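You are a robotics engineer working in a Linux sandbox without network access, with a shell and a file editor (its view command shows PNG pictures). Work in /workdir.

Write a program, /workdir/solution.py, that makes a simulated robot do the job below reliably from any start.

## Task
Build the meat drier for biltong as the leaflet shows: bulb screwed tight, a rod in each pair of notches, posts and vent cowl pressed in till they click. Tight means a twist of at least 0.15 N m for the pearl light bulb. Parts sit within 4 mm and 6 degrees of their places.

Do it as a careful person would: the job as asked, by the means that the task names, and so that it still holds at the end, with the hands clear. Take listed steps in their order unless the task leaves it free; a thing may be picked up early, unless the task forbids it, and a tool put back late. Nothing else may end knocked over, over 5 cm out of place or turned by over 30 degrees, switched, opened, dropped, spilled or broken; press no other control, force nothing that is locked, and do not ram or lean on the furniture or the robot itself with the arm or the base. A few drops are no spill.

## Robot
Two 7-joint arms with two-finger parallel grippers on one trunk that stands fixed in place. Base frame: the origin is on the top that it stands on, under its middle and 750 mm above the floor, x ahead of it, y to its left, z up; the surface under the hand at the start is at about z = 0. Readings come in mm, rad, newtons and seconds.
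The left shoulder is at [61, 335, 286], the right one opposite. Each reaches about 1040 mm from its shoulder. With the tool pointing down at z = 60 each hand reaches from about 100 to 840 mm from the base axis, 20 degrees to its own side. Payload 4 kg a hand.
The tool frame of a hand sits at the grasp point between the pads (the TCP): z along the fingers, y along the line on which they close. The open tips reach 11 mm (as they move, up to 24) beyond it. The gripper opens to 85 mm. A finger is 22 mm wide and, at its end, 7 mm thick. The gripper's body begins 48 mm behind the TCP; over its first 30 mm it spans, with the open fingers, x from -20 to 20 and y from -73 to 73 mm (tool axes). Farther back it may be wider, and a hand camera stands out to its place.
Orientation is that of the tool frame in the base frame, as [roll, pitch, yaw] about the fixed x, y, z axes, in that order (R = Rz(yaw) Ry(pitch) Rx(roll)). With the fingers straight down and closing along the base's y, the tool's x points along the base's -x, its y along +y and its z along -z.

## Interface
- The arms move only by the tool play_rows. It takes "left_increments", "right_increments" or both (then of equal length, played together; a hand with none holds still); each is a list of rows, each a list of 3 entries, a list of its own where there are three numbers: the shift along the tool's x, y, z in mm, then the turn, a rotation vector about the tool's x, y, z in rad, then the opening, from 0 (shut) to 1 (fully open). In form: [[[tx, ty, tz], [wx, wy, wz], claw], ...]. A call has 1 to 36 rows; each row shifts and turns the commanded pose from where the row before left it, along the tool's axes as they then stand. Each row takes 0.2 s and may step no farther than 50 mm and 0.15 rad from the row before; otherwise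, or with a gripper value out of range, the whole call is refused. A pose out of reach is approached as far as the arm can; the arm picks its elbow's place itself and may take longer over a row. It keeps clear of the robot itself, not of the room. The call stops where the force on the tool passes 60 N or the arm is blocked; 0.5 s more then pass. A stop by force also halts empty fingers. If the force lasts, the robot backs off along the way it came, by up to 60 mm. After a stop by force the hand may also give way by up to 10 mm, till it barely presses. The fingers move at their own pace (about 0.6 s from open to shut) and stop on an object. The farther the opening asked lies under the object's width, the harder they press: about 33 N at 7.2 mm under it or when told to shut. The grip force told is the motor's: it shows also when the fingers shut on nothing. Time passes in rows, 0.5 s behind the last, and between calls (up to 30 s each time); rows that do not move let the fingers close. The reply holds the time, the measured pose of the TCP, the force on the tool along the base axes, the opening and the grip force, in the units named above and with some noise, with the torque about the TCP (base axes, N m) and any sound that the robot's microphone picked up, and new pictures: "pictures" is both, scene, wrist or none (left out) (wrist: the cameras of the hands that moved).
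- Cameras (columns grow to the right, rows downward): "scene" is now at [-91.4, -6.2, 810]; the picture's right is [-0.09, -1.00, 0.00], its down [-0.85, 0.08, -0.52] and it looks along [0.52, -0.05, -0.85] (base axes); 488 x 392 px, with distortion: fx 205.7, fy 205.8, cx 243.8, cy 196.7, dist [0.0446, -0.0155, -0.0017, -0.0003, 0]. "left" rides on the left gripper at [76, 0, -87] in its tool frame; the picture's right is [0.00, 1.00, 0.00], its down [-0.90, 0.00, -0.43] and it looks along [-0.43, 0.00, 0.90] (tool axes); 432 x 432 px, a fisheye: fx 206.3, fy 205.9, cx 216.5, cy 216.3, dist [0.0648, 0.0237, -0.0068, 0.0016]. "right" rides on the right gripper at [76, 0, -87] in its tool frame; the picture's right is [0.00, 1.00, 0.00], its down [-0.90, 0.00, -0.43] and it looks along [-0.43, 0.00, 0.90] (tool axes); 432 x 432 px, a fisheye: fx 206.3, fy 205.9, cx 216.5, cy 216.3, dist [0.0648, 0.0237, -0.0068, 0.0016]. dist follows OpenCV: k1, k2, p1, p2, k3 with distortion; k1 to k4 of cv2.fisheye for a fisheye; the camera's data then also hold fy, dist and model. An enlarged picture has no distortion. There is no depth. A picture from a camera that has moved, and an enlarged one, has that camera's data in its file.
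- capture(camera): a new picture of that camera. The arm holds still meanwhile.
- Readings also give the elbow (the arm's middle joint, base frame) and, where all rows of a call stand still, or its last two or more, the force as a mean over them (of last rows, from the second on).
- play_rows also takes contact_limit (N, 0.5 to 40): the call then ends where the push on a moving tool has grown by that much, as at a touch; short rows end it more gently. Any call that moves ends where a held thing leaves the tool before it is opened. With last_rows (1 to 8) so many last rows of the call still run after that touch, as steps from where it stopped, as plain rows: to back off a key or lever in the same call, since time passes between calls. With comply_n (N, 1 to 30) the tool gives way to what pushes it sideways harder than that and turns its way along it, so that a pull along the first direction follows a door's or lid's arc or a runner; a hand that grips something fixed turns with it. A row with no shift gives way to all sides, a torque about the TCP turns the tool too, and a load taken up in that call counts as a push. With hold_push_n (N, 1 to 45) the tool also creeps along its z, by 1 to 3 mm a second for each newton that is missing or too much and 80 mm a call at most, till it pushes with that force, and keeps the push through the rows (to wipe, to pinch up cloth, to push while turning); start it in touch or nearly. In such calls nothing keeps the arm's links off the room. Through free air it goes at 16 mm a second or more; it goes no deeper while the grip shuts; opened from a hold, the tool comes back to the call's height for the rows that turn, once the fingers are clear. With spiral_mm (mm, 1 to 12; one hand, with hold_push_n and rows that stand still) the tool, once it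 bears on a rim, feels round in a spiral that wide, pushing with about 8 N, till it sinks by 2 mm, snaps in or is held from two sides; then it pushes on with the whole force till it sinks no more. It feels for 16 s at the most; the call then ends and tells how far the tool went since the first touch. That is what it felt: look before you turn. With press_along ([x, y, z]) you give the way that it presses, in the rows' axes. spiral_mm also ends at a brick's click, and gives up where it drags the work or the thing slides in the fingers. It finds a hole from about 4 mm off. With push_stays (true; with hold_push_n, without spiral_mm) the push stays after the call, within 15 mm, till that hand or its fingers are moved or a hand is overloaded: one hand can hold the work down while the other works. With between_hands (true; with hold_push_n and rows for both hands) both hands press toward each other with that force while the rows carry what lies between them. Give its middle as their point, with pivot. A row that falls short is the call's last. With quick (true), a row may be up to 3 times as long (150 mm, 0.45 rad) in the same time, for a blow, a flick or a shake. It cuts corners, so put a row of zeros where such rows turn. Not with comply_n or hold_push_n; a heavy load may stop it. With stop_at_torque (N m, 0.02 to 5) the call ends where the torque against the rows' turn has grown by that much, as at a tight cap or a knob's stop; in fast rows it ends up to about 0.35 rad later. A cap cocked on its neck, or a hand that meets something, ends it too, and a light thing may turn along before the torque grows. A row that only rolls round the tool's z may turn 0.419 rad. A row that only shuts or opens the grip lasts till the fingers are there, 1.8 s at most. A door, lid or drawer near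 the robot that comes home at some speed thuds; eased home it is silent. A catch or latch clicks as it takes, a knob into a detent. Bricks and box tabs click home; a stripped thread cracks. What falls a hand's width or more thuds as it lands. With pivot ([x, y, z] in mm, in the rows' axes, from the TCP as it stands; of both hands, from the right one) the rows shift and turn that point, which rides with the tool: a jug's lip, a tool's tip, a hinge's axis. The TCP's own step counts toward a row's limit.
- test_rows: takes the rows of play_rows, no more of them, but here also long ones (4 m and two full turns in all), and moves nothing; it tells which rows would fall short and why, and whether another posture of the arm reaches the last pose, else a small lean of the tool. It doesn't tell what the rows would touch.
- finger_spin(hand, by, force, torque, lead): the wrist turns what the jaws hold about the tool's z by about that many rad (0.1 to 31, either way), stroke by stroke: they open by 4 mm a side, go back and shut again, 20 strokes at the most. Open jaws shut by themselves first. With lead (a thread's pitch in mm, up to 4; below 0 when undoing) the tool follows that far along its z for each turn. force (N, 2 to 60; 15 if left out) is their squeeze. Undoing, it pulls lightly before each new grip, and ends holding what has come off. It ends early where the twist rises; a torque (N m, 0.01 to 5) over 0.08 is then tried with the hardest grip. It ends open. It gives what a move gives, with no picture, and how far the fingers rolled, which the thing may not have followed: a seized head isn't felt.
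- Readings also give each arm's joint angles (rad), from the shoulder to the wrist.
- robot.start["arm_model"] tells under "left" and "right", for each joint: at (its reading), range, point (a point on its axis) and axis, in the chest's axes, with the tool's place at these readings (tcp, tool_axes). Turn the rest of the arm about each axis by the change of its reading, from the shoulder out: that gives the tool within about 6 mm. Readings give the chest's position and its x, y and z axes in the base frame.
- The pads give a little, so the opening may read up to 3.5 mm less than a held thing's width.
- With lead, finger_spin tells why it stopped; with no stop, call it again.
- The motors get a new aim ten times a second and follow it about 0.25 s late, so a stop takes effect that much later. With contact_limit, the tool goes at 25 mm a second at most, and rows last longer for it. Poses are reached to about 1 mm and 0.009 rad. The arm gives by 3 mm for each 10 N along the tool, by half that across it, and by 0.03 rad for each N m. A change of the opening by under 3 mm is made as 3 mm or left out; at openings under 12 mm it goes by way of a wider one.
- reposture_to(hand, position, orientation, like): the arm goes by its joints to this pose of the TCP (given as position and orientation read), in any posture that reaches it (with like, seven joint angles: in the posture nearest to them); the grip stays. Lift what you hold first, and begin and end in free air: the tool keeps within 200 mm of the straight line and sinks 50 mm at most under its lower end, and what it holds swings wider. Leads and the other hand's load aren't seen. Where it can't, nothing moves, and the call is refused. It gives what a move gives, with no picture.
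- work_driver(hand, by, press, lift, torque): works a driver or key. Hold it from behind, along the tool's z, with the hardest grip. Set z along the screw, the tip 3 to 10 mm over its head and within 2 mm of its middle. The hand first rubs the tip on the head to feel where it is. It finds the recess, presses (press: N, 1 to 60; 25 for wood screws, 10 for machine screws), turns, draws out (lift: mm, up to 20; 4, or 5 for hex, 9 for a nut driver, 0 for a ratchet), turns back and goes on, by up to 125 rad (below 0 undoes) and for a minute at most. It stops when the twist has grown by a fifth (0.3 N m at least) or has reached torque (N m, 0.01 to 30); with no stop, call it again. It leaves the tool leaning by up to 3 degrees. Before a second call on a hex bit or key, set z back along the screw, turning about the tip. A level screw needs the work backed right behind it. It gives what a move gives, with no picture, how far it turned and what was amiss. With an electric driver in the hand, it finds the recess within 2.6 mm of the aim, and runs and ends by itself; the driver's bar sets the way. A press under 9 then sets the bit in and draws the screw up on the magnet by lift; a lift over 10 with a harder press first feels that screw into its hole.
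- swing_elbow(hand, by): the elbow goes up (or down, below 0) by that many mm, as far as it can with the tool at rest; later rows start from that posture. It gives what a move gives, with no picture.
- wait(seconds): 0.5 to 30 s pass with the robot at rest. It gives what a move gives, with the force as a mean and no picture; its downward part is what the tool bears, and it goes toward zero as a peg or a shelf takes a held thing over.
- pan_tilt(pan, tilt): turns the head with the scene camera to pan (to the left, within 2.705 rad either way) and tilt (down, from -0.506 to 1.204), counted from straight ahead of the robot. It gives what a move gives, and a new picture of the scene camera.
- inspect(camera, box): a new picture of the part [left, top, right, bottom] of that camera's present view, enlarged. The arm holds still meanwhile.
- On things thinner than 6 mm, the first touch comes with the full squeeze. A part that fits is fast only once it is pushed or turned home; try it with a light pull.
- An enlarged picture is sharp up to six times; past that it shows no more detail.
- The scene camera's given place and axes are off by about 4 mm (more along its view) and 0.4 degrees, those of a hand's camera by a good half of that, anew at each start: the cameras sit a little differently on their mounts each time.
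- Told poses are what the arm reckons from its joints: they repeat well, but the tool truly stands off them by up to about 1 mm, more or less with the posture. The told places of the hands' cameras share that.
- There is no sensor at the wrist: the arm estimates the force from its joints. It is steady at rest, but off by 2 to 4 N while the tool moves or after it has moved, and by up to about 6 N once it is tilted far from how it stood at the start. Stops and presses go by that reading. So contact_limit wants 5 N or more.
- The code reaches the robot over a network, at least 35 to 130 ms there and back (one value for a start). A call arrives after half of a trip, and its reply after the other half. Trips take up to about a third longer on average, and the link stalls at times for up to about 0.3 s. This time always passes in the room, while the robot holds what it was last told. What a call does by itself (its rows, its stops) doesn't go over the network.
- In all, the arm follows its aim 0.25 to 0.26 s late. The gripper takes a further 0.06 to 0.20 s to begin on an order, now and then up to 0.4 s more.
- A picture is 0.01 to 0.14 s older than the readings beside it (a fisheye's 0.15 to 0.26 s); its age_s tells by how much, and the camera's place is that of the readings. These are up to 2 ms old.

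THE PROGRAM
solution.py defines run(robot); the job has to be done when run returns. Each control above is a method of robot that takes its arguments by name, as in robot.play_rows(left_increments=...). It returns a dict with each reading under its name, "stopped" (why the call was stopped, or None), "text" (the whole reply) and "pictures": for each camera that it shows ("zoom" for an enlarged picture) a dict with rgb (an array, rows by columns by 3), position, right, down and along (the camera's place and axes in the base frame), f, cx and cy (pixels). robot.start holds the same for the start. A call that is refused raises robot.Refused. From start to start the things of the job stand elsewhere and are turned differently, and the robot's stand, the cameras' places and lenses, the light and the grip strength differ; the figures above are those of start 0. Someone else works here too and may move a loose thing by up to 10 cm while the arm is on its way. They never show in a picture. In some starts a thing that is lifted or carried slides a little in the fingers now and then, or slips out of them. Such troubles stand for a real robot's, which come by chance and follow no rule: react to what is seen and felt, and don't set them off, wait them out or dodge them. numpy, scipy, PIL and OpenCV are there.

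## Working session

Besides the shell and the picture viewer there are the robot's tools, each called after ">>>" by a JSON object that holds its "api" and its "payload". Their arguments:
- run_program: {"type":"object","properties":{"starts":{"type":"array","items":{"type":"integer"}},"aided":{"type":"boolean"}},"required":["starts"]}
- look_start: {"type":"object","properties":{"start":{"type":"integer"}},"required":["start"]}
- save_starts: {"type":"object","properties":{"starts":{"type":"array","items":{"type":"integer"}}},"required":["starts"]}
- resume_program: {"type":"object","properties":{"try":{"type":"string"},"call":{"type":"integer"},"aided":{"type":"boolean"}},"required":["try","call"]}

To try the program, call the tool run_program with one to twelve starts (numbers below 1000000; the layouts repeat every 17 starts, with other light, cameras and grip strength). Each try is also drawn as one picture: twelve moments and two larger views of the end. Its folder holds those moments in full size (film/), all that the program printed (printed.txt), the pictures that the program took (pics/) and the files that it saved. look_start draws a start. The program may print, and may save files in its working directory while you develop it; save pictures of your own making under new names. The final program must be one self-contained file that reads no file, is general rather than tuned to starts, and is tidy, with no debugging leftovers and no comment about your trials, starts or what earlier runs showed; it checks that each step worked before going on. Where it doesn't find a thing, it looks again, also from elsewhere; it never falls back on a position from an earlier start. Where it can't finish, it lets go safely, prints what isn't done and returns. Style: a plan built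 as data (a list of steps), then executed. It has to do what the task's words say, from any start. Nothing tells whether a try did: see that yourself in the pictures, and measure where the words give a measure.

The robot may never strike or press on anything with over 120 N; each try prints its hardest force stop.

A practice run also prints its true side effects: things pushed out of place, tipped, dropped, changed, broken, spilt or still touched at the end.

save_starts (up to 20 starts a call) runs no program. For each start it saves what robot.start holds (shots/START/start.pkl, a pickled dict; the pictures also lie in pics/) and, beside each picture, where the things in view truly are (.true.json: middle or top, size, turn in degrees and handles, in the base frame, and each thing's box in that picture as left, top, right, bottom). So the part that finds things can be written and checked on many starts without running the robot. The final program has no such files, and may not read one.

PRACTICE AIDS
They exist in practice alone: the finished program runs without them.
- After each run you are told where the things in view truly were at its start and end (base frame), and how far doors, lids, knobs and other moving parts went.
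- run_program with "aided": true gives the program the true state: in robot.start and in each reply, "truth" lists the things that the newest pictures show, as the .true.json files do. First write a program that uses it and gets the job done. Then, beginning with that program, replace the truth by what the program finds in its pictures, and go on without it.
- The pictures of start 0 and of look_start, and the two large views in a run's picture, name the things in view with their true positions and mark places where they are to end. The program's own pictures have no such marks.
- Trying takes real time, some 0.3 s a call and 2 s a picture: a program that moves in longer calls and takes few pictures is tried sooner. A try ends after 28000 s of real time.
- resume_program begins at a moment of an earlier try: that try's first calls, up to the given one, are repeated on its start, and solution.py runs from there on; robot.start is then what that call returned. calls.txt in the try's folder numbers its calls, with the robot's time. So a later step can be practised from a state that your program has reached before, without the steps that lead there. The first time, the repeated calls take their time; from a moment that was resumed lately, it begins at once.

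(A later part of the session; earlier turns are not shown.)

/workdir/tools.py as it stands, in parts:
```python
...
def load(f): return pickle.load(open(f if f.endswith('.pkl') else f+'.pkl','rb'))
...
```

```bash
cd /workdir && ls -la && cat lib0.py lib1.py tools.py mont.py && ls runs
```

```text
total 56
drwxr-xr-x  8 agent agent 4096 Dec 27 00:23 .
drwxr-xr-x 22 root  root  4096 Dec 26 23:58 ..
drwxr-xr-x  2 agent agent 4096 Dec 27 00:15 __pycache__
-rw-r--r--  1 agent agent 3632 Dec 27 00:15 exp1.py
-rw-r--r--  1 agent agent 3245 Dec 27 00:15 lib0.py
-rw-r--r--  1 agent agent 3864 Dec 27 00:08 lib1.py
-rw-r--r--  1 agent agent  792 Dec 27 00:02 mont.py
drwxr-xr-x  2 agent agent 4096 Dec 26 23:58 pics
drwxr-xr-x 23 agent agent 4096 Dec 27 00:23 runs
drwxr-xr-x 19 agent agent 4096 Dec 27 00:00 shots
-rw-r--r--  1 agent agent 1493 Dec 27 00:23 solution.py
drwxr-xr-x  3 agent agent 4096 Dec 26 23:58 start0
-rw-r--r--  1 agent agent 1083 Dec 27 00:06 tools.py
drwxr-xr-x  2 agent agent 4096 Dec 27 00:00 v
import numpy as np, cv2, pickle, os
from scipy.spatial.transform import Rotation as Rot
def Rz(a): return Rot.from_euler('z',a,degrees=True).as_matrix()
def Ry(a): return Rot.from_euler('y',a,degrees=True).as_matrix()
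def Rx(a): return Rot.from_euler('x',a,degrees=True).as_matrix()
DOWN=np.diag([-1.,1,-1])
def down(yaw,lean=0): return Rz(yaw)@Ry(lean)@DOWN
class Bot:
    def __init__(s,robot):
        s.r=robot; s.last=robot.start; s.claw={'left':1.,'right':1.}; s.n=0
    def pose(s,h):
        return np.array(s.last[h+'_position']), Rot.from_euler('xyz',s.last[h+'_orientation']).as_matrix()
    def move(s,h,p,R=None,claw=None,step=40,rstep=0.14,**kw):
        p0,R0=s.pose(h)
        p=np.array(p,float)
        if R is None: R=R0
        if claw is not None: s.claw[h]=claw
        w=Rot.from_matrix(R0.T@R).as_rotvec()
        n=int(max(1,np.ceil(np.linalg.norm(p-p0)/step),np.ceil(np.linalg.norm(w)/rstep)))
        rows=[];Rc=R0
        for i in range(n):
            rows.append([list(Rc.T@(p-p0)/n),list(w/n),s.claw[h]])
            Rc=Rc@Rot.from_rotvec(w/n).as_matrix()
        for i in range(0,n,36):
            s.last=s.r.play_rows(**{h+'_increments':rows[i:i+36]},**kw)
        print(h,'->',np.round(p,1),'at',s.last[h+'_position'],s.last['stopped'],s.last[h+'_joint angles'])
        return s.last
    def save(s,name,pic):
        pickle.dump(pic,open(name+'.pkl','wb'))
        cv2.imwrite(name+'.png',pic['rgb'][...,::-1])
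    def cap(s,cam,name):
        r=s.r.capture(camera=cam); s.save(name,r['pictures'][cam]); return r
    def zoom(s,cam,box,name):
        r=s.r.inspect(camera=cam,box=box); s.save(name,r['pictures']['zoom']); return r
def look_pose(cam_pos,target,roll_up=(0,0,1)):
    a=np.array(target,float)-cam_pos; a/=np.linalg.norm(a)
    r=np.cross(a,roll_up); r/=np.linalg.norm(r); d=np.cross(a,r)
    C=np.array([[0,1,0],[-0.9023,0,-0.431],[-0.431,0,0.9023]]).T
    R=np.array([r,d,a]).T@C.T
    return np.array(cam_pos)-R@np.array([76,0,-87.]),R

O=np.array([484.7,-94.9,0]); U=np.array([-1,1,0])/2**.5; V=np.array([-1,-1,0])/2**.5
def W(u,v,z): return O+u*U+v*V+np.array([0,0,z])
def project(pic,P):
    P=np.atleast_2d(P)-pic['position']
    x,y,z=P@pic['right'],P@pic['down'],P@pic['along']
    m=pic.get('model'); d=pic.get('dist')
    if m=='fisheye':
        r=np.hypot(x,y); t=np.arctan2(r,z)
        s=t*(1+d[0]*t**2+d[1]*t**4+d[2]*t**6+d[3]*t**8)/np.maximum(r,1e-9); a,b=x*s,y*s
    else:
        a,b=x/z,y/z
        if m=='radial':
            r2=a*a+b*b; k=1+d[0]*r2+d[1]*r2**2+d[4]*r2**3
            a,b=a*k+2*d[2]*a*b+d[3]*(r2+2*a*a),b*k+d[2]*(r2+2*b*b)+2*d[3]*a*b
    return np.stack([pic['f']*a+pic['cx'],pic.get('fy',pic['f'])*b+pic['cy']],1)
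def campic(b,h):
    p,R=b.pose(h); m=dict(b.r.start['pictures'][h])
    m['position']=p+R@np.array([76,0,-87.]); m['right']=R@[0,1,0]; m['down']=R@[-.9023,0,-.431]; m['along']=R@[-.431,0,.9023]
    return m
def zoom_at(b,h,P,half,name):
    m=campic(b,h); c=project(m,P)[0]; d=np.linalg.norm(P-m['position']); r=max(half/d*206,8)
    box=[int(max(0,c[0]-r)),int(max(0,c[1]-r)),int(min(432,c[0]+r)),int(min(432,c[1]+r))]
    res=b.zoom(h,box,name); z=res['pictures']['zoom']; print(name,box,res['text'][:12],z['f'],z['cx'],z['cy'],z['along'])
from lib0 import *
Z=np.array([0,0,1.])
class Arm:
    def __init__(s,robot,side):
        s.robot=robot; s.side=side; s.read(robot.start); s.aim=(s.p.copy(),s.R.copy()); s.claw=min(1,s.width/85)
    def read(s,r):
        s.last=r; h=s.side
        if h+'_position' in r:
            s.p=np.array(r[h+'_position']); s.R=Rot.from_euler('xyz',r[h+'_orientation']).as_matrix()
            s.width=r[h+'_grip_width']; s.F=np.array(r[h+'_wrist_force']); s.M=np.array(r[h+'_moment']); s.q=np.array(r[h+'_joint angles'])
        return r
    def sync(s):
        p,R=s.aim
        w=np.clip(Rot.from_matrix(R@s.R.T).as_rotvec(),-.006,.006)
        s.aim=(s.p+np.clip(p-s.p,-.7,.7),Rot.from_rotvec(w).as_matrix()@s.R)
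    def extra(s):
        keys=('t:','left_','right_','chest','head','left joints','right joints')
        return ' | '.join(l for l in s.last['text'].split('\n') if not l.startswith(keys))
    def say(s,tag):
        print(f"{tag} t={s.last.get('t')} uvz={np.round([(s.p-O)@U,(s.p-O)@V,s.p[2]],1)} F={s.F} M={s.M} w={s.width} g={s.last.get(s.side+'_grip_force')} {s.extra()}")
    def go(s,*way,step=40,turn=.14,claw=None,tail=0,free=True,tag=None,**kw):
        if claw is not None: s.claw=claw/85
        p0,R0=s.aim; rows=[]
        for p,R in way:
            p=np.array(p,float); R=R0 if R is None else R
            w=Rot.from_matrix(R0.T@R).as_rotvec()
            n=int(max(1,np.ceil(np.linalg.norm(p-p0)/step),np.ceil(np.linalg.norm(w)/turn)))
            for i in range(n):
                rows.append([list(R0.T@(p-p0)/n),list(w/n),s.claw]); R0=R0@Rot.from_rotvec(w/n).as_matrix()
            p0=p
        rows+=[[[0,0,0],[0,0,0],s.claw]]*tail
        for i in range(0,len(rows),36):
            s.read(s.robot.play_rows(**{s.side+'_increments':rows[i:i+36]},**kw))
            if s.last['stopped']: break
        s.aim=(p0,R0)
        err=np.linalg.norm(s.p-p0)
        if s.last['stopped'] or 'hold_push_n' in kw: s.aim=(s.p.copy(),R0); s.sync()
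        elif free: s.sync()
        if tag or s.last['stopped'] or err>2: s.say(f'{tag} err={err:.1f}')
        return s.last
    def exact(s,p,R,**kw):
        s.go((p,R),tail=1,**kw)
        if np.abs(s.aim[0]-p).max()>.15 or Rot.from_matrix(s.aim[1]@R.T).magnitude()>.001: s.go((p,R),tail=1)
    def grip(s,w,tag=None): return s.go(s.aim,claw=w,free=False,tag=tag)
    def posture(s,p,R,like):
        s.read(s.robot.reposture_to(hand=s.side,position=list(p),orientation=list(Rot.from_matrix(R).as_euler('xyz')),like=like))
        s.aim=(np.array(p,float),R); s.sync(); s.say('posture'); print(s.q)
    def model(s):
        m=dict(s.robot.start['pictures'][s.side]) if s.side in s.robot.start.get('pictures',{}) else dict(f=206.3,fy=205.9,cx=216.5,cy=216.3,dist=[0.0648,0.0237,-0.0068,0.0016],model='fisheye')
        m['position']=s.p+s.R@np.array([76,0,-87.]); m['right']=s.R@[0,1,0]; m['down']=s.R@[-.9023,0,-.431]; m['along']=s.R@[-.431,0,.9023]
        return m
    def keep(s,pic,name):
        pic=dict(pic); pic['tcp']=s.p; pic['R']=s.R; pic['width']=s.width
        pickle.dump(pic,open(name+'.pkl','wb')); cv2.imwrite(name+'.png',pic['rgb'][...,::-1]); return pic
    def cap(s,name):
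        return s.keep(s.read(s.robot.capture(camera=s.side))['pictures'][s.side],name)
    def zoom(s,P,half,name):
        m=s.model(); c=project(m,P)[0]; d=np.linalg.norm(P-m['position']); r=max(half/d*206,8)
        box=[int(max(0,c[0]-r)),int(max(0,c[1]-r)),int(min(432,c[0]+r)),int(min(432,c[1]+r))]
        return s.keep(s.read(s.robot.inspect(camera=s.side,box=box))['pictures']['zoom'],name)
    def scene(s,P,half,name):
        m=s.robot.capture(camera='scene')['pictures']['scene']; c=project(m,P)[0]; r=half/np.linalg.norm(P-m['position'])*m['f']
        return s.keep(s.robot.inspect(camera='scene',box=[int(c[0]-r),int(c[1]-r),int(c[0]+r),int(c[1]+r)])['pictures']['zoom'],name)
from lib0 import *
def load(f): return pickle.load(open(f if f.endswith('.pkl') else f+'.pkl','rb'))
def ortho(pic,o,ax,ay,half,res=10,grid=5):
    hx,hy=(half,half) if np.isscalar(half) else half
    xs=np.arange(-hx,hx,1/res); ys=np.arange(hy,-hy,-1/res)
    X,Y=np.meshgrid(xs,ys)
    P=np.array(o)+X[...,None]*np.array(ax)+Y[...,None]*np.array(ay)
    uv=project(pic,P.reshape(-1,3)).reshape(*X.shape,2).astype(np.float32)
    im=cv2.remap(np.ascontiguousarray(pic['rgb'][...,::-1]),uv[...,0],uv[...,1],cv2.INTER_CUBIC)
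    im=np.clip(255*(im/255.)**0.7,0,255).astype(np.uint8)
    if grid:
        for g in np.arange(-(hx//grid)*grid,hx,grid):
            for h in np.arange(-(hy//grid)*grid,hy,grid):
                cv2.circle(im,(int(round((g+hx)*res)),int(round((hy-h)*res))),1,(0,255,0) if g*h else (0,0,255),-1)
    return im
def backproj(pic,px,z):
    d=pic['along']+pic['right']*(px[0]-pic['cx'])/pic['f']+pic['down']*(px[1]-pic['cy'])/pic['f']
    return pic['position']+d*(z-pic['position'][2])/d[2]
def uvz(P):
    P=np.array(P)-O; return np.round([P@U,P@V,P[2]],2)
import cv2,numpy as np,sys,glob
def mont(files,out='v/a.png',cols=3,size=500,rot=False,label=True):
    ims=[]
    for f in files:
        im=cv2.imread(f) if isinstance(f,str) else f
        if rot: im=im[::-1,::-1]
        s=size/max(im.shape[:2])
        im=cv2.resize(im,None,fx=s,fy=s,interpolation=cv2.INTER_CUBIC if s>1 else cv2.INTER_AREA)
        c=np.zeros((size,size,3),np.uint8); c[:im.shape[0],:im.shape[1]]=im[:size,:size]
        if label and isinstance(f,str): cv2.putText(c,f.split('/')[-1][:-4],(3,14),0,0.5,(0,255,255),1)
        ims.append(c)
    while len(ims)%cols: ims.append(ims[0]*0)
    cv2.imwrite(out,np.vstack([np.hstack(ims[i:i+cols]) for i in range(0,len(ims),cols)]))
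if __name__=='__main__':
    mont(sys.argv[3:],cols=int(sys.argv[1]),size=int(sys.argv[2]))
002_start0
003_start0
004_start0
005_start0
006_start1
007_start0
008_start0
009_start7
010_start7
011_start1
011_start2
011_start3
011_start4
011_start5
011_start6
012_start1
012_start2
012_start3
012_start4
012_start5
012_start6
```

```bash
cd /workdir && cat exp1.py && cat solution.py && cat shots/0/pics/000_scene.true.json | head -c 6000
```

```text
from lib1 import *
def truth(A,name):
    r=A.robot.capture(camera='scene')
    return [t for t in r['truth'] if t['name']==name]
def setup(robot):
    L=Arm(robot,'left'); A=Arm(robot,'right')
    L.go((L.p+[0,0,30],None),([330,520,380],down(-20)))
    A.posture([450,-200,400],down(-45),[-0.4,0.5,-0.8,1.3,0.4,1.6,1.4])
    return L,A
def bulb(A):
    R=down(-45); b=W(-185.7,124.7,59.5)
    A.go((b+Z*150,R),claw=65); A.exact(b+Z*60,R); A.go((b,R),step=20)
    A.grip(38); A.go((b+Z*90,R),step=20)
    h=W(0,65,68)
    A.go((h+Z*80,R),step=25); A.exact(h+Z*53,R)
    A.go((h+Z*20,R),step=3,contact_limit=6,tag='bulb down')
    A.read(A.robot.finger_spin(hand='right',by=20,force=15,torque=0.25,lead=3.6)); A.say('spin')
    A.aim=(A.p.copy(),A.R.copy()); A.claw=A.width/85
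    A.go((h+Z*150,A.R),step=25); print(A.q); A.go((h+Z*150,R))
def guard(A):
    R=down(-45); g=np.array(truth(A,'bulb guard')[0]['centre']); g[2]=106
    A.go((g+Z*110,R),claw=80); A.exact(g+Z*40,R); A.go((g-Z*10,R),step=20); A.grip(45,'grip guard')
    A.go((g+Z*130,R),step=25); A.go((W(0,65,236),R),step=25); A.exact(W(0,65,220),R)
    A.go((W(0,65,115),R),step=5,contact_limit=8,tag='guard down')
    A.grip(80); A.go((W(0,65,280),R))
def posts(A):
    R=down(-45)
    for k,(u,(hu,hv)) in enumerate(zip([230,286,342,398],[(-90,125),(90,125),(-90,5),(90,5)])):
        t=W(u,-125,230)
        A.go((W(120,-80,280),R),(t+Z*30,R),claw=40); A.exact(t+Z*28,R); A.cap(f'pv{k}'); A.go((t-Z*30,R),step=15); A.grip(0,'grip post')
        A.go((t+Z*0,R),step=10,tag='lift')
        way=[W(u,-75,230),W(160,-75,230),W(150,-60,245)]
        if hv>60: way+=[W(150,5,245),W(hu/2,5,245),W(hu/2,hv,245)] if hu<0 else [W(150,hv,245)]
        else: way+=[W(150,-35,245),W(hu,-35,245)]
        if hv>60 and hu<0: way=way[:3]+[W(140,5,245),W(-90,5,245)]
        A.go(*[(p,R) for p in way+[W(hu,hv,245)]],step=25,tag='carried')
        A.exact(W(hu,hv,233),R); A.cap(f'p{k}c'); A.zoom(W(hu,hv,42),22,f'p{k}a'); A.scene(W(hu,hv,130),130,f'p{k}s')
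        A.go((W(hu,hv,200),R),step=3,contact_limit=8,tag='post down')
        A.go((W(hu,hv,200),R),step=1,contact_limit=28,tag='post push')
        A.grip(40,'open'); A.go((W(hu,hv,290),R),step=20)
def panels(A):
    for k,(u,(hu,hv),yaw) in enumerate(zip([221,276.3,337,396.5],[(-90,65),(90,65),(0,125),(0,5)],[-135,-135,-45,-45])):
        R=down(-135); t=W(u-2*0,60,210)
        A.go((A.aim[0]*[1,1,0]+Z*300,None),(W(u,60,290),R),claw=22); A.exact(t+Z*45,R); A.cap(f'qv{k}'); A.go((t-Z*25,R),step=15); A.grip(0,'grip panel')
        A.go((t+Z*10,R),step=10,tag='lift'); A.go((W(u,60,425),R),step=20); R=down(yaw)
        A.go((W(hu,hv,425),R),step=25,turn=.1,tag='carried'); A.exact(W(hu,hv,420),R)
        A.cap(f'q{k}c'); A.zoom(A.p+R@[55 if k<2 else 85,0,175],22,f'q{k}a'); A.scene(W(hu,hv,330),150,f'q{k}s')
        A.go((W(hu,hv,380),R),step=3,contact_limit=6,tag='panel in')
        A.go((W(hu,hv,230),R),step=15,tag='panel slide')
        A.go((W(hu,hv,200),R),step=3,contact_limit=8,tag='panel down')
        A.grip(22); A.go((W(hu,hv,300),R),step=20)
def rods(A):
    R=down(-45)
    for k,(v,hv) in enumerate(zip([-145,-103,-61],[95,65,35])):
        t=W(0,v,39)
        A.go((W(0,-100,300),R),claw=22); A.go((W(0,-140,250),R),(W(0,-140,100),R),(t+Z*40,R)); A.exact(t+Z*30,R); A.cap(f'rv{k}'); A.go((t,R),step=10); A.grip(0,'grip rod')
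        A.go((W(0,v,70),R),(W(0,-140,100),R),(W(0,-140,280),R),(W(0,hv,280),R),step=25); A.exact(W(0,hv,262),R); A.cap(f'r{k}c'); A.scene(W(0,hv,240),130,f'r{k}s')
        A.go((W(0,hv,230),R),step=3,contact_limit=5,tag='rod down'); A.grip(18); A.go((W(0,hv,300),R),step=20)
import sys,os
sys.path.insert(0,'/workdir')
from exp1 import *
LOG=open('log.txt','w')
def run(robot):
    sys.stdout=LOG
    L=Arm(robot,'left'); A=Arm(robot,'right')
    L.go((L.p+[0,0,30],None),([330,520,380],down(-20)))
    A.go((A.p*[1,1,0]+Z*400,None))
    try: A.posture([450,-200,400],down(-45),[-0.4,0.5,-0.8,1.3,0.4,1.6,1.4])
    except robot.Refused as e: print('refused',e); LOG.flush(); return
    def look(n):
        return A.cap(n)['rgb'][265:345,205:228].astype(float)
    n=0
    for rnd in range(2):
      for k,u in enumerate([230,286,342,398]):
        R=down(-45); t=W(u,-125,230); n+=1
        A.go((W(u,-125,275),R),claw=40); A.exact(t+Z*28,R); A.go((t-Z*30,R),step=15); A.grip(0)
        ref=look(f'n{n}_0')
        if A.width<15: print(n,'nothing'); A.grip(40); A.go((W(u,-125,275),R)); continue
        path=[W(u,-125,232),W(u,-75,232),W(160,-75,232),W(130,0,250),W(130,30,400),W(-50,30,400),W(130,30,400),W(150,-75,250),W(u,-75,240),W(u,-125,240)]
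        ok=True
        for j,p in enumerate(path):
            r=A.go((p,R),step=25); im=look(f'n{n}_{j+1}'); d=np.abs(im-ref).mean()
            print(n,j+1,r['t'],round(d,1),A.width,r['right_grip_force'])
            if r['stopped'] or A.width<15: ok=False; break
            if j==0 and d>25:
                print('slid at lift'); break
        if ok: A.exact(W(u,-125,232),R); A.go((W(u,-125,195),R),step=3,contact_limit=8,tag='back')
        A.grip(40); A.go((A.p*[1,1,0]+Z*max(A.p[2],275),R))
    LOG.flush()
{"time_s": 0.0, "things": [{"name": "bulb guard", "centre": [598.0, -371.0, 59.0], "size": [57.0, 57.0, 94.0], "yaw": 135.0, "tilt": 0, "foot_top_z": [12.0, 106.0], "box": [297, 142, 313, 163]}, {"name": "end panel", "centre": [285.0, 19.0, 111.0], "size": [3.0, 110.0, 198.0], "yaw": 135.0, "tilt": 2, "foot_top_z": [12.0, 210.0], "box": [215, 186, 240, 228]}, {"name": "clear side pane", "centre": [203.0, 101.0, 111.0], "size": [3.0, 170.0, 198.0], "yaw": 135.0, "tilt": 2, "foot_top_z": [12.0, 210.0], "box": [185, 204, 226, 254]}, {"name": "end panel", "centre": [246.0, 58.0, 111.0], "size": [3.0, 110.0, 198.0], "yaw": 135.0, "tilt": 2, "foot_top_z": [12.0, 210.0], "box": [204, 197, 230, 237]}, {"name": "clear side pane", "centre": [161.0, 143.0, 111.0], "size": [3.0, 170.0, 198.0], "yaw": 135.0, "tilt": 2, "foot_top_z": [12.0, 210.0], "box": [172, 217, 215, 267]}, {"name": "hanging rod", "centre": [527.0, -52.0, 28.0], "size": [204.0, 8.0, 8.0], "yaw": 135.0, "tilt": 15, "foot_top_z": [23.0, 33.0], "box": [227, 159, 255, 186]}, {"name": "hanging rod", "centre": [557.0, -22.0, 28.0], "size": [204.0, 8.0, 8.0], "yaw": 135.0, "tilt": 15, "foot_top_z": [23.0, 33.0], "box": [221, 155, 249, 181]}, {"name": "hanging rod", "centre": [587.0, 7.0, 28.0], "size": [204.0, 8.0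, 8.0], "yaw": 135.0, "tilt": 15, "foot_top_z": [23.0, 33.0], "box": [214, 151, 242, 176]}, {"name": "drier lid", "centre": [775.0, -280.0, 29.0], "size": [224.0, 164.0, 33.0], "yaw": 153.0, "tilt": 0, "foot_top_z": [12.0, 45.0], "box": [258, 117, 298, 154]}, {"name": "pearl light bulb", "centre": [527.0, -314.0, 47.0], "size": [45.0, 45.0, 70.0], "yaw": 135.0, "tilt": 0, "foot_top_z": [12.0, 82.0], "box": [292, 159, 301, 170]}, {"name": "corner post", "centre": [410.0, 156.0, 121.0], "size": [20.0, 20.0, 218.0], "yaw": 135.0, "tilt": 0, "foot_top_z": [12.0, 230.0], "box": [184, 163, 201, 198]}, {"name": "corner post", "centre": [370.0, 195.0, 121.0], "size": [20.0, 20.0, 218.0], "yaw": 135.0, "tilt": 0, "foot_top_z": [12.0, 230.0], "box": [172, 173, 191, 206]}, {"name": "corner post", "centre": [331.0, 235.0, 121.0], "size": [20.0, 20.0, 218.0], "yaw": 135.0, "tilt": 0, "foot_top_z": [12.0, 230.0], "box": [158, 182, 181, 216]}, {"name": "corner post", "centre": [291.0, 274.0, 121.0], "size": [20.0, 20.0, 218.0], "yaw": 135.0, "tilt": 0, "foot_top_z": [12.0, 230.0], "box": [144, 193, 171, 225]}, {"name": "vent cowl", "centre": [699.0, -482.0, 28.0], "size": [56.0, 56.0, 31.0], "yaw": 77.0, "tilt": 0, "foot_top_z": [12.0, 43.0], "box": [314, 136, 325, 145]}, {"name": "meat drier leaflet", "centre": [421.0, -469.0, 133.0], "size": [420.0, 193.0, 265.0], "yaw": 127.0, "tilt": 0, "foot_top_z": [0.0, 265.0], "box": [287, 126, 402, 229]}]}
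```

View /workdir/start0/pics/000_scene.png

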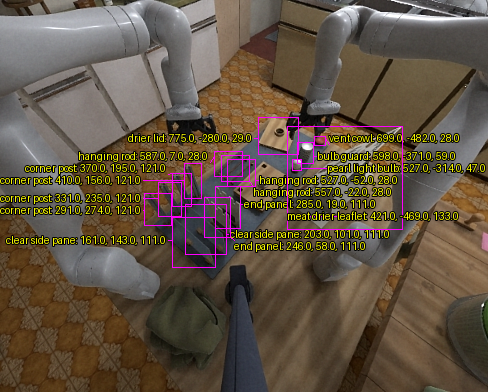

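```bash
cd /workdir && ls runs/00[2-9]* runs/010* | head -300 | tr '\n' ' '; python3 - <<'E'
import json,glob,pickle
for s in range(17):
    T={}
    for f in glob.glob(f'shots/{s}/pics/*.true.json'):
        for t in json.load(open(f))['things']:
            T[(t['name'],tuple(t['centre']))]=t
    d=pickle.load(open(f'shots/{s}/start.pkl','rb'))
    print(s,[ (k[0].split()[-1],[int(x) for x in k[1]],int(t['yaw']),t['tilt']) for k,t in sorted(T.items()) if k[0].split()[-1] in('bulb','guard','lid','cowl','leaflet')], d['pictures']['scene']['position'].round(0) if hasattr(d['pictures']['scene']['position'],'round') else d['pictures']['scene']['position'])
E
```

```text
runs/002_start0: calls.txt film film.png leaf0.pkl leaf0.png pics printed.txt sc0.pkl sc0.png sc1.pkl sc1.png sc2.pkl sc2.png solution.py  runs/003_start0: calls.txt film film.png l0.pkl l0.png l1.pkl l1.png pics printed.txt solution.py z00.pkl z00.png z01.pkl z01.png z02.pkl z02.png z10.pkl z10.png z11.pkl z11.png z12.pkl z12.png z20.pkl z20.png z21.pkl z21.png z22.pkl z22.png  runs/004_start0: calls.txt film film.png l0.pkl l0.png l1.pkl l1.png pics printed.txt solution.py z00.pkl z00.png z01.pkl z01.png z02.pkl z02.png z10.pkl z10.png z11.pkl z11.png z12.pkl z12.png z20.pkl z20.png z21.pkl z21.png z22.pkl z22.png  runs/005_start0: a0.pkl a0.png a1.pkl a1.png a2.pkl a2.png a3.pkl a3.png a4.pkl a4.png a5.pkl a5.png a6.pkl a6.png a7.pkl a7.png a8.pkl a8.png b0.pkl b0.png b1.pkl b1.png b2.pkl b2.png b3.pkl b3.png c0.pkl c0.png c1.pkl c1.png c2.pkl c2.png c3.pkl c3.png calls.txt d0.pkl d0.png e0.pkl e0.png e1.pkl e1.png e2.pkl e2.png e3.pkl e3.png film film.png pics printed.txt s0.pkl s0.png solution.py  runs/006_start1: a0.pkl a0.png a1.pkl a1.png a2.pkl a2.png a3.pkl a3.png a4.pkl a4.png a5.pkl a5.png a6.pkl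 a6.png a7.pkl a7.png calls.txt film film.png pics printed.txt solution.py  runs/007_start0: b0.pkl b0.png b1.pkl b1.png b2.pkl b2.png b3.pkl b3.png b4.pkl b4.png b5.pkl b5.png b6.pkl b6.png b9.pkl b9.png calls.txt film film.png g0.pkl g0.png g1.pkl g1.png g2.pkl g2.png g3.pkl g3.png p0a.pkl p0a.png p0b.pkl p0b.png p0c.pkl p0c.png p0s.pkl p0s.png p1a.pkl p1a.png p1b.pkl p1b.png p2a.pkl p2a.png p2b.pkl p2b.png p3a.pkl p3a.png p3b.pkl p3b.png pics printed.txt s.pkl s.png solution.py  runs/008_start0: a0.pkl a0.png a1.pkl a1.png c0.pkl c0.png c1.pkl c1.png c2.pkl c2.png c3.pkl c3.png c4.pkl c4.png c5.pkl c5.png c6.pkl c6.png calls.txt film film.png pics printed.txt s0.pkl s0.png s1.pkl s1.png s2.pkl s2.png s3.pkl s3.png s4.pkl s4.png s5.pkl s5.png s6.pkl s6.png solution.py  runs/009_start7: calls.txt film film.png p0a.pkl p0a.png p0c.pkl p0c.png p0s.pkl p0s.png p1a.pkl p1a.png p1c.pkl p1c.png p1s.pkl p1s.png p2a.pkl p2a.png p2c.pkl p2c.png p2s.pkl p2s.png p3a.pkl p3a.png p3c.pkl p3c.png p3s.pkl p3s.png pics printed.txt pv0.pkl pv0.png pv1.pkl pv1.png pv2.pkl pv2.png pv3.pkl pv3.png q0a.pkl q0a.png q0c.pkl q0c.png q0s.pkl q0s.png q1a.pkl q1a.png q1c.pkl q1c.png q1s.pkl q1s.png q2a.pkl q2a.png 0 [('guard', [598, -371, 59], 135, 0), ('lid', [775, -280, 29], 153, 0), ('leaflet', [421, -469, 133], 127, 0), ('bulb', [527, -314, 47], 135, 0), ('cowl', [699, -482, 28], 77, 0)] [-91.  -6. 810.]
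1 [('guard', [598, -371, 59], 135, 0), ('lid', [752, -273, 29], -47, 0), ('leaflet', [430, -483, 133], 130, 0), ('bulb', [582, -287, 31], 22, 78), ('cowl', [668, -442, 28], 135, 0)] [-93.   2. 808.]
2 [('guard', [598, -371, 59], 135, 0), ('lid', [741, -201, 29], 122, 0), ('leaflet', [457, -479, 133], 132, 0), ('bulb', [541, -279, 32], -64, 76), ('cowl', [687, -403, 28], -109, 0)] [-90.   3. 811.]
3 [('guard', [659, -379, 59], -135, 0), ('lid', [780, -245, 29], -57, 0), ('bulb', [305, -260, 19], -146, 77), ('cowl', [698, -465, 28], 55, 0)] [-92.   2. 809.]
4 [('guard', [598, -371, 59], 135, 0), ('lid', [760, -268, 29], 46, 0), ('leaflet', [439, -461, 133], 132, 0), ('bulb', [584, -267, 31], -110, 77), ('cowl', [737, -488, 22], -69, 25)] [-90.  -2. 811.]
5 [('guard', [608, -405, 59], 45, 0), ('lid', [732, -272, 29], 135, 0), ('bulb', [569, -352, 31], -94, 77), ('cowl', [740, -483, 22], -52, 27)] [-94.  -4. 807.]
6 [('guard', [608, -393, 59], -54, 0), ('lid', [732, -272, 29], 135, 0), ('leaflet', [433, -447, 133], 135, 0), ('bulb', [552, -276, 31], -62, 77), ('cowl', [702, -463, 28], 49, 0)] [-89.  -3. 810.]
7 [('guard', [614, -359, 59], -66, 0), ('lid', [732, -272, 29], 135, 0), ('leaflet', [424, -454, 133], 133, 0), ('bulb', [527, -314, 47], 135, 0), ('cowl', [691, -464, 28], -1, 0)] [-95.   0. 806.]
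8 [('guard', [615, -345, 59], -153, 0), ('lid', [732, -272, 29], 135, 0), ('bulb', [563, -291, 31], 79, 77), ('cowl', [714, -435, 28], 123, 0)] [-90.   0. 811.]
9 [('guard', [598, -371, 59], 135, 0), ('lid', [778, -281, 29], 32, 0), ('leaflet', [443, -448, 133], 134, 0), ('bulb', [578, -262, 31], 31, 77), ('cowl', [668, -442, 28], 135, 0)] [-92.  -3. 810.]
10 [('guard', [569, -293, 59], -34, 0), ('lid', [732, -272, 29], 135, 0), ('leaflet', [454, -465, 133], 131, 0), ('bulb', [732, -487, 24], 83, 95), ('cowl', [636, -372, 28], -19, 0)] [-90.  -1. 811.]
11 [('guard', [637, -183, 59], 49, 0), ('lid', [784, -295, 29], -32, 0), ('bulb', [547, -277, 31], 18, 77), ('cowl', [679, -465, 28], -158, 0)] [-92.   2. 808.]
12 [('guard', [598, -371, 59], 135, 0), ('lid', [708, -261, 29], -59, 0), ('bulb', [298, -224, 19], 126, 77), ('cowl', [668, -442, 28], 135, 0)] [-90.  -4. 811.]
13 [('guard', [613, -407, 59], 142, 0), ('lid', [704, -260, 29], -28, 0), ('bulb', [527, -315, 47], 135, 0), ('cowl', [767, -464, 16], -57, 3)] [-91.  -3. 810.]
14 [('guard', [617, -364, 59], -180, 0), ('lid', [787, -261, 29], -139, 0), ('leaflet', [425, -458, 133], 138, 0), ('bulb', [568, -251, 31], 37, 77), ('cowl', [714, -476, 28], 114, 0)] [-96.  -9. 806.]
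15 [('guard', [587, -359, 59], 55, 0), ('lid', [757, -226, 29], -36, 0), ('leaflet', [418, -460, 133], 131, 0), ('bulb', [654, -438, 31], -154, 78), ('cowl', [752, -473, 22], 139, 25)] [-92.   2. 809.]
16 [('guard', [634, -362, 59], 68, 0), ('lid', [732, -272, 29], 135, 0), ('leaflet', [467, -480, 133], 136, 0), ('bulb', [529, -257, 31], 97, 77), ('cowl', [694, -467, 28], 151, 0)] [-91.  -4. 811.]
```

```bash
cd /workdir && python3 mont.py 4 432 runs/005_start0/a[0-8].png runs/005_start0/b[0-2].png && cp v/a.png v/m1.png && python3 mont.py 4 432 runs/006_start1/a[0-7].png runs/005_start0/c[0-3].png && cp v/a.png v/m2.png
```

```text
(no output)
```

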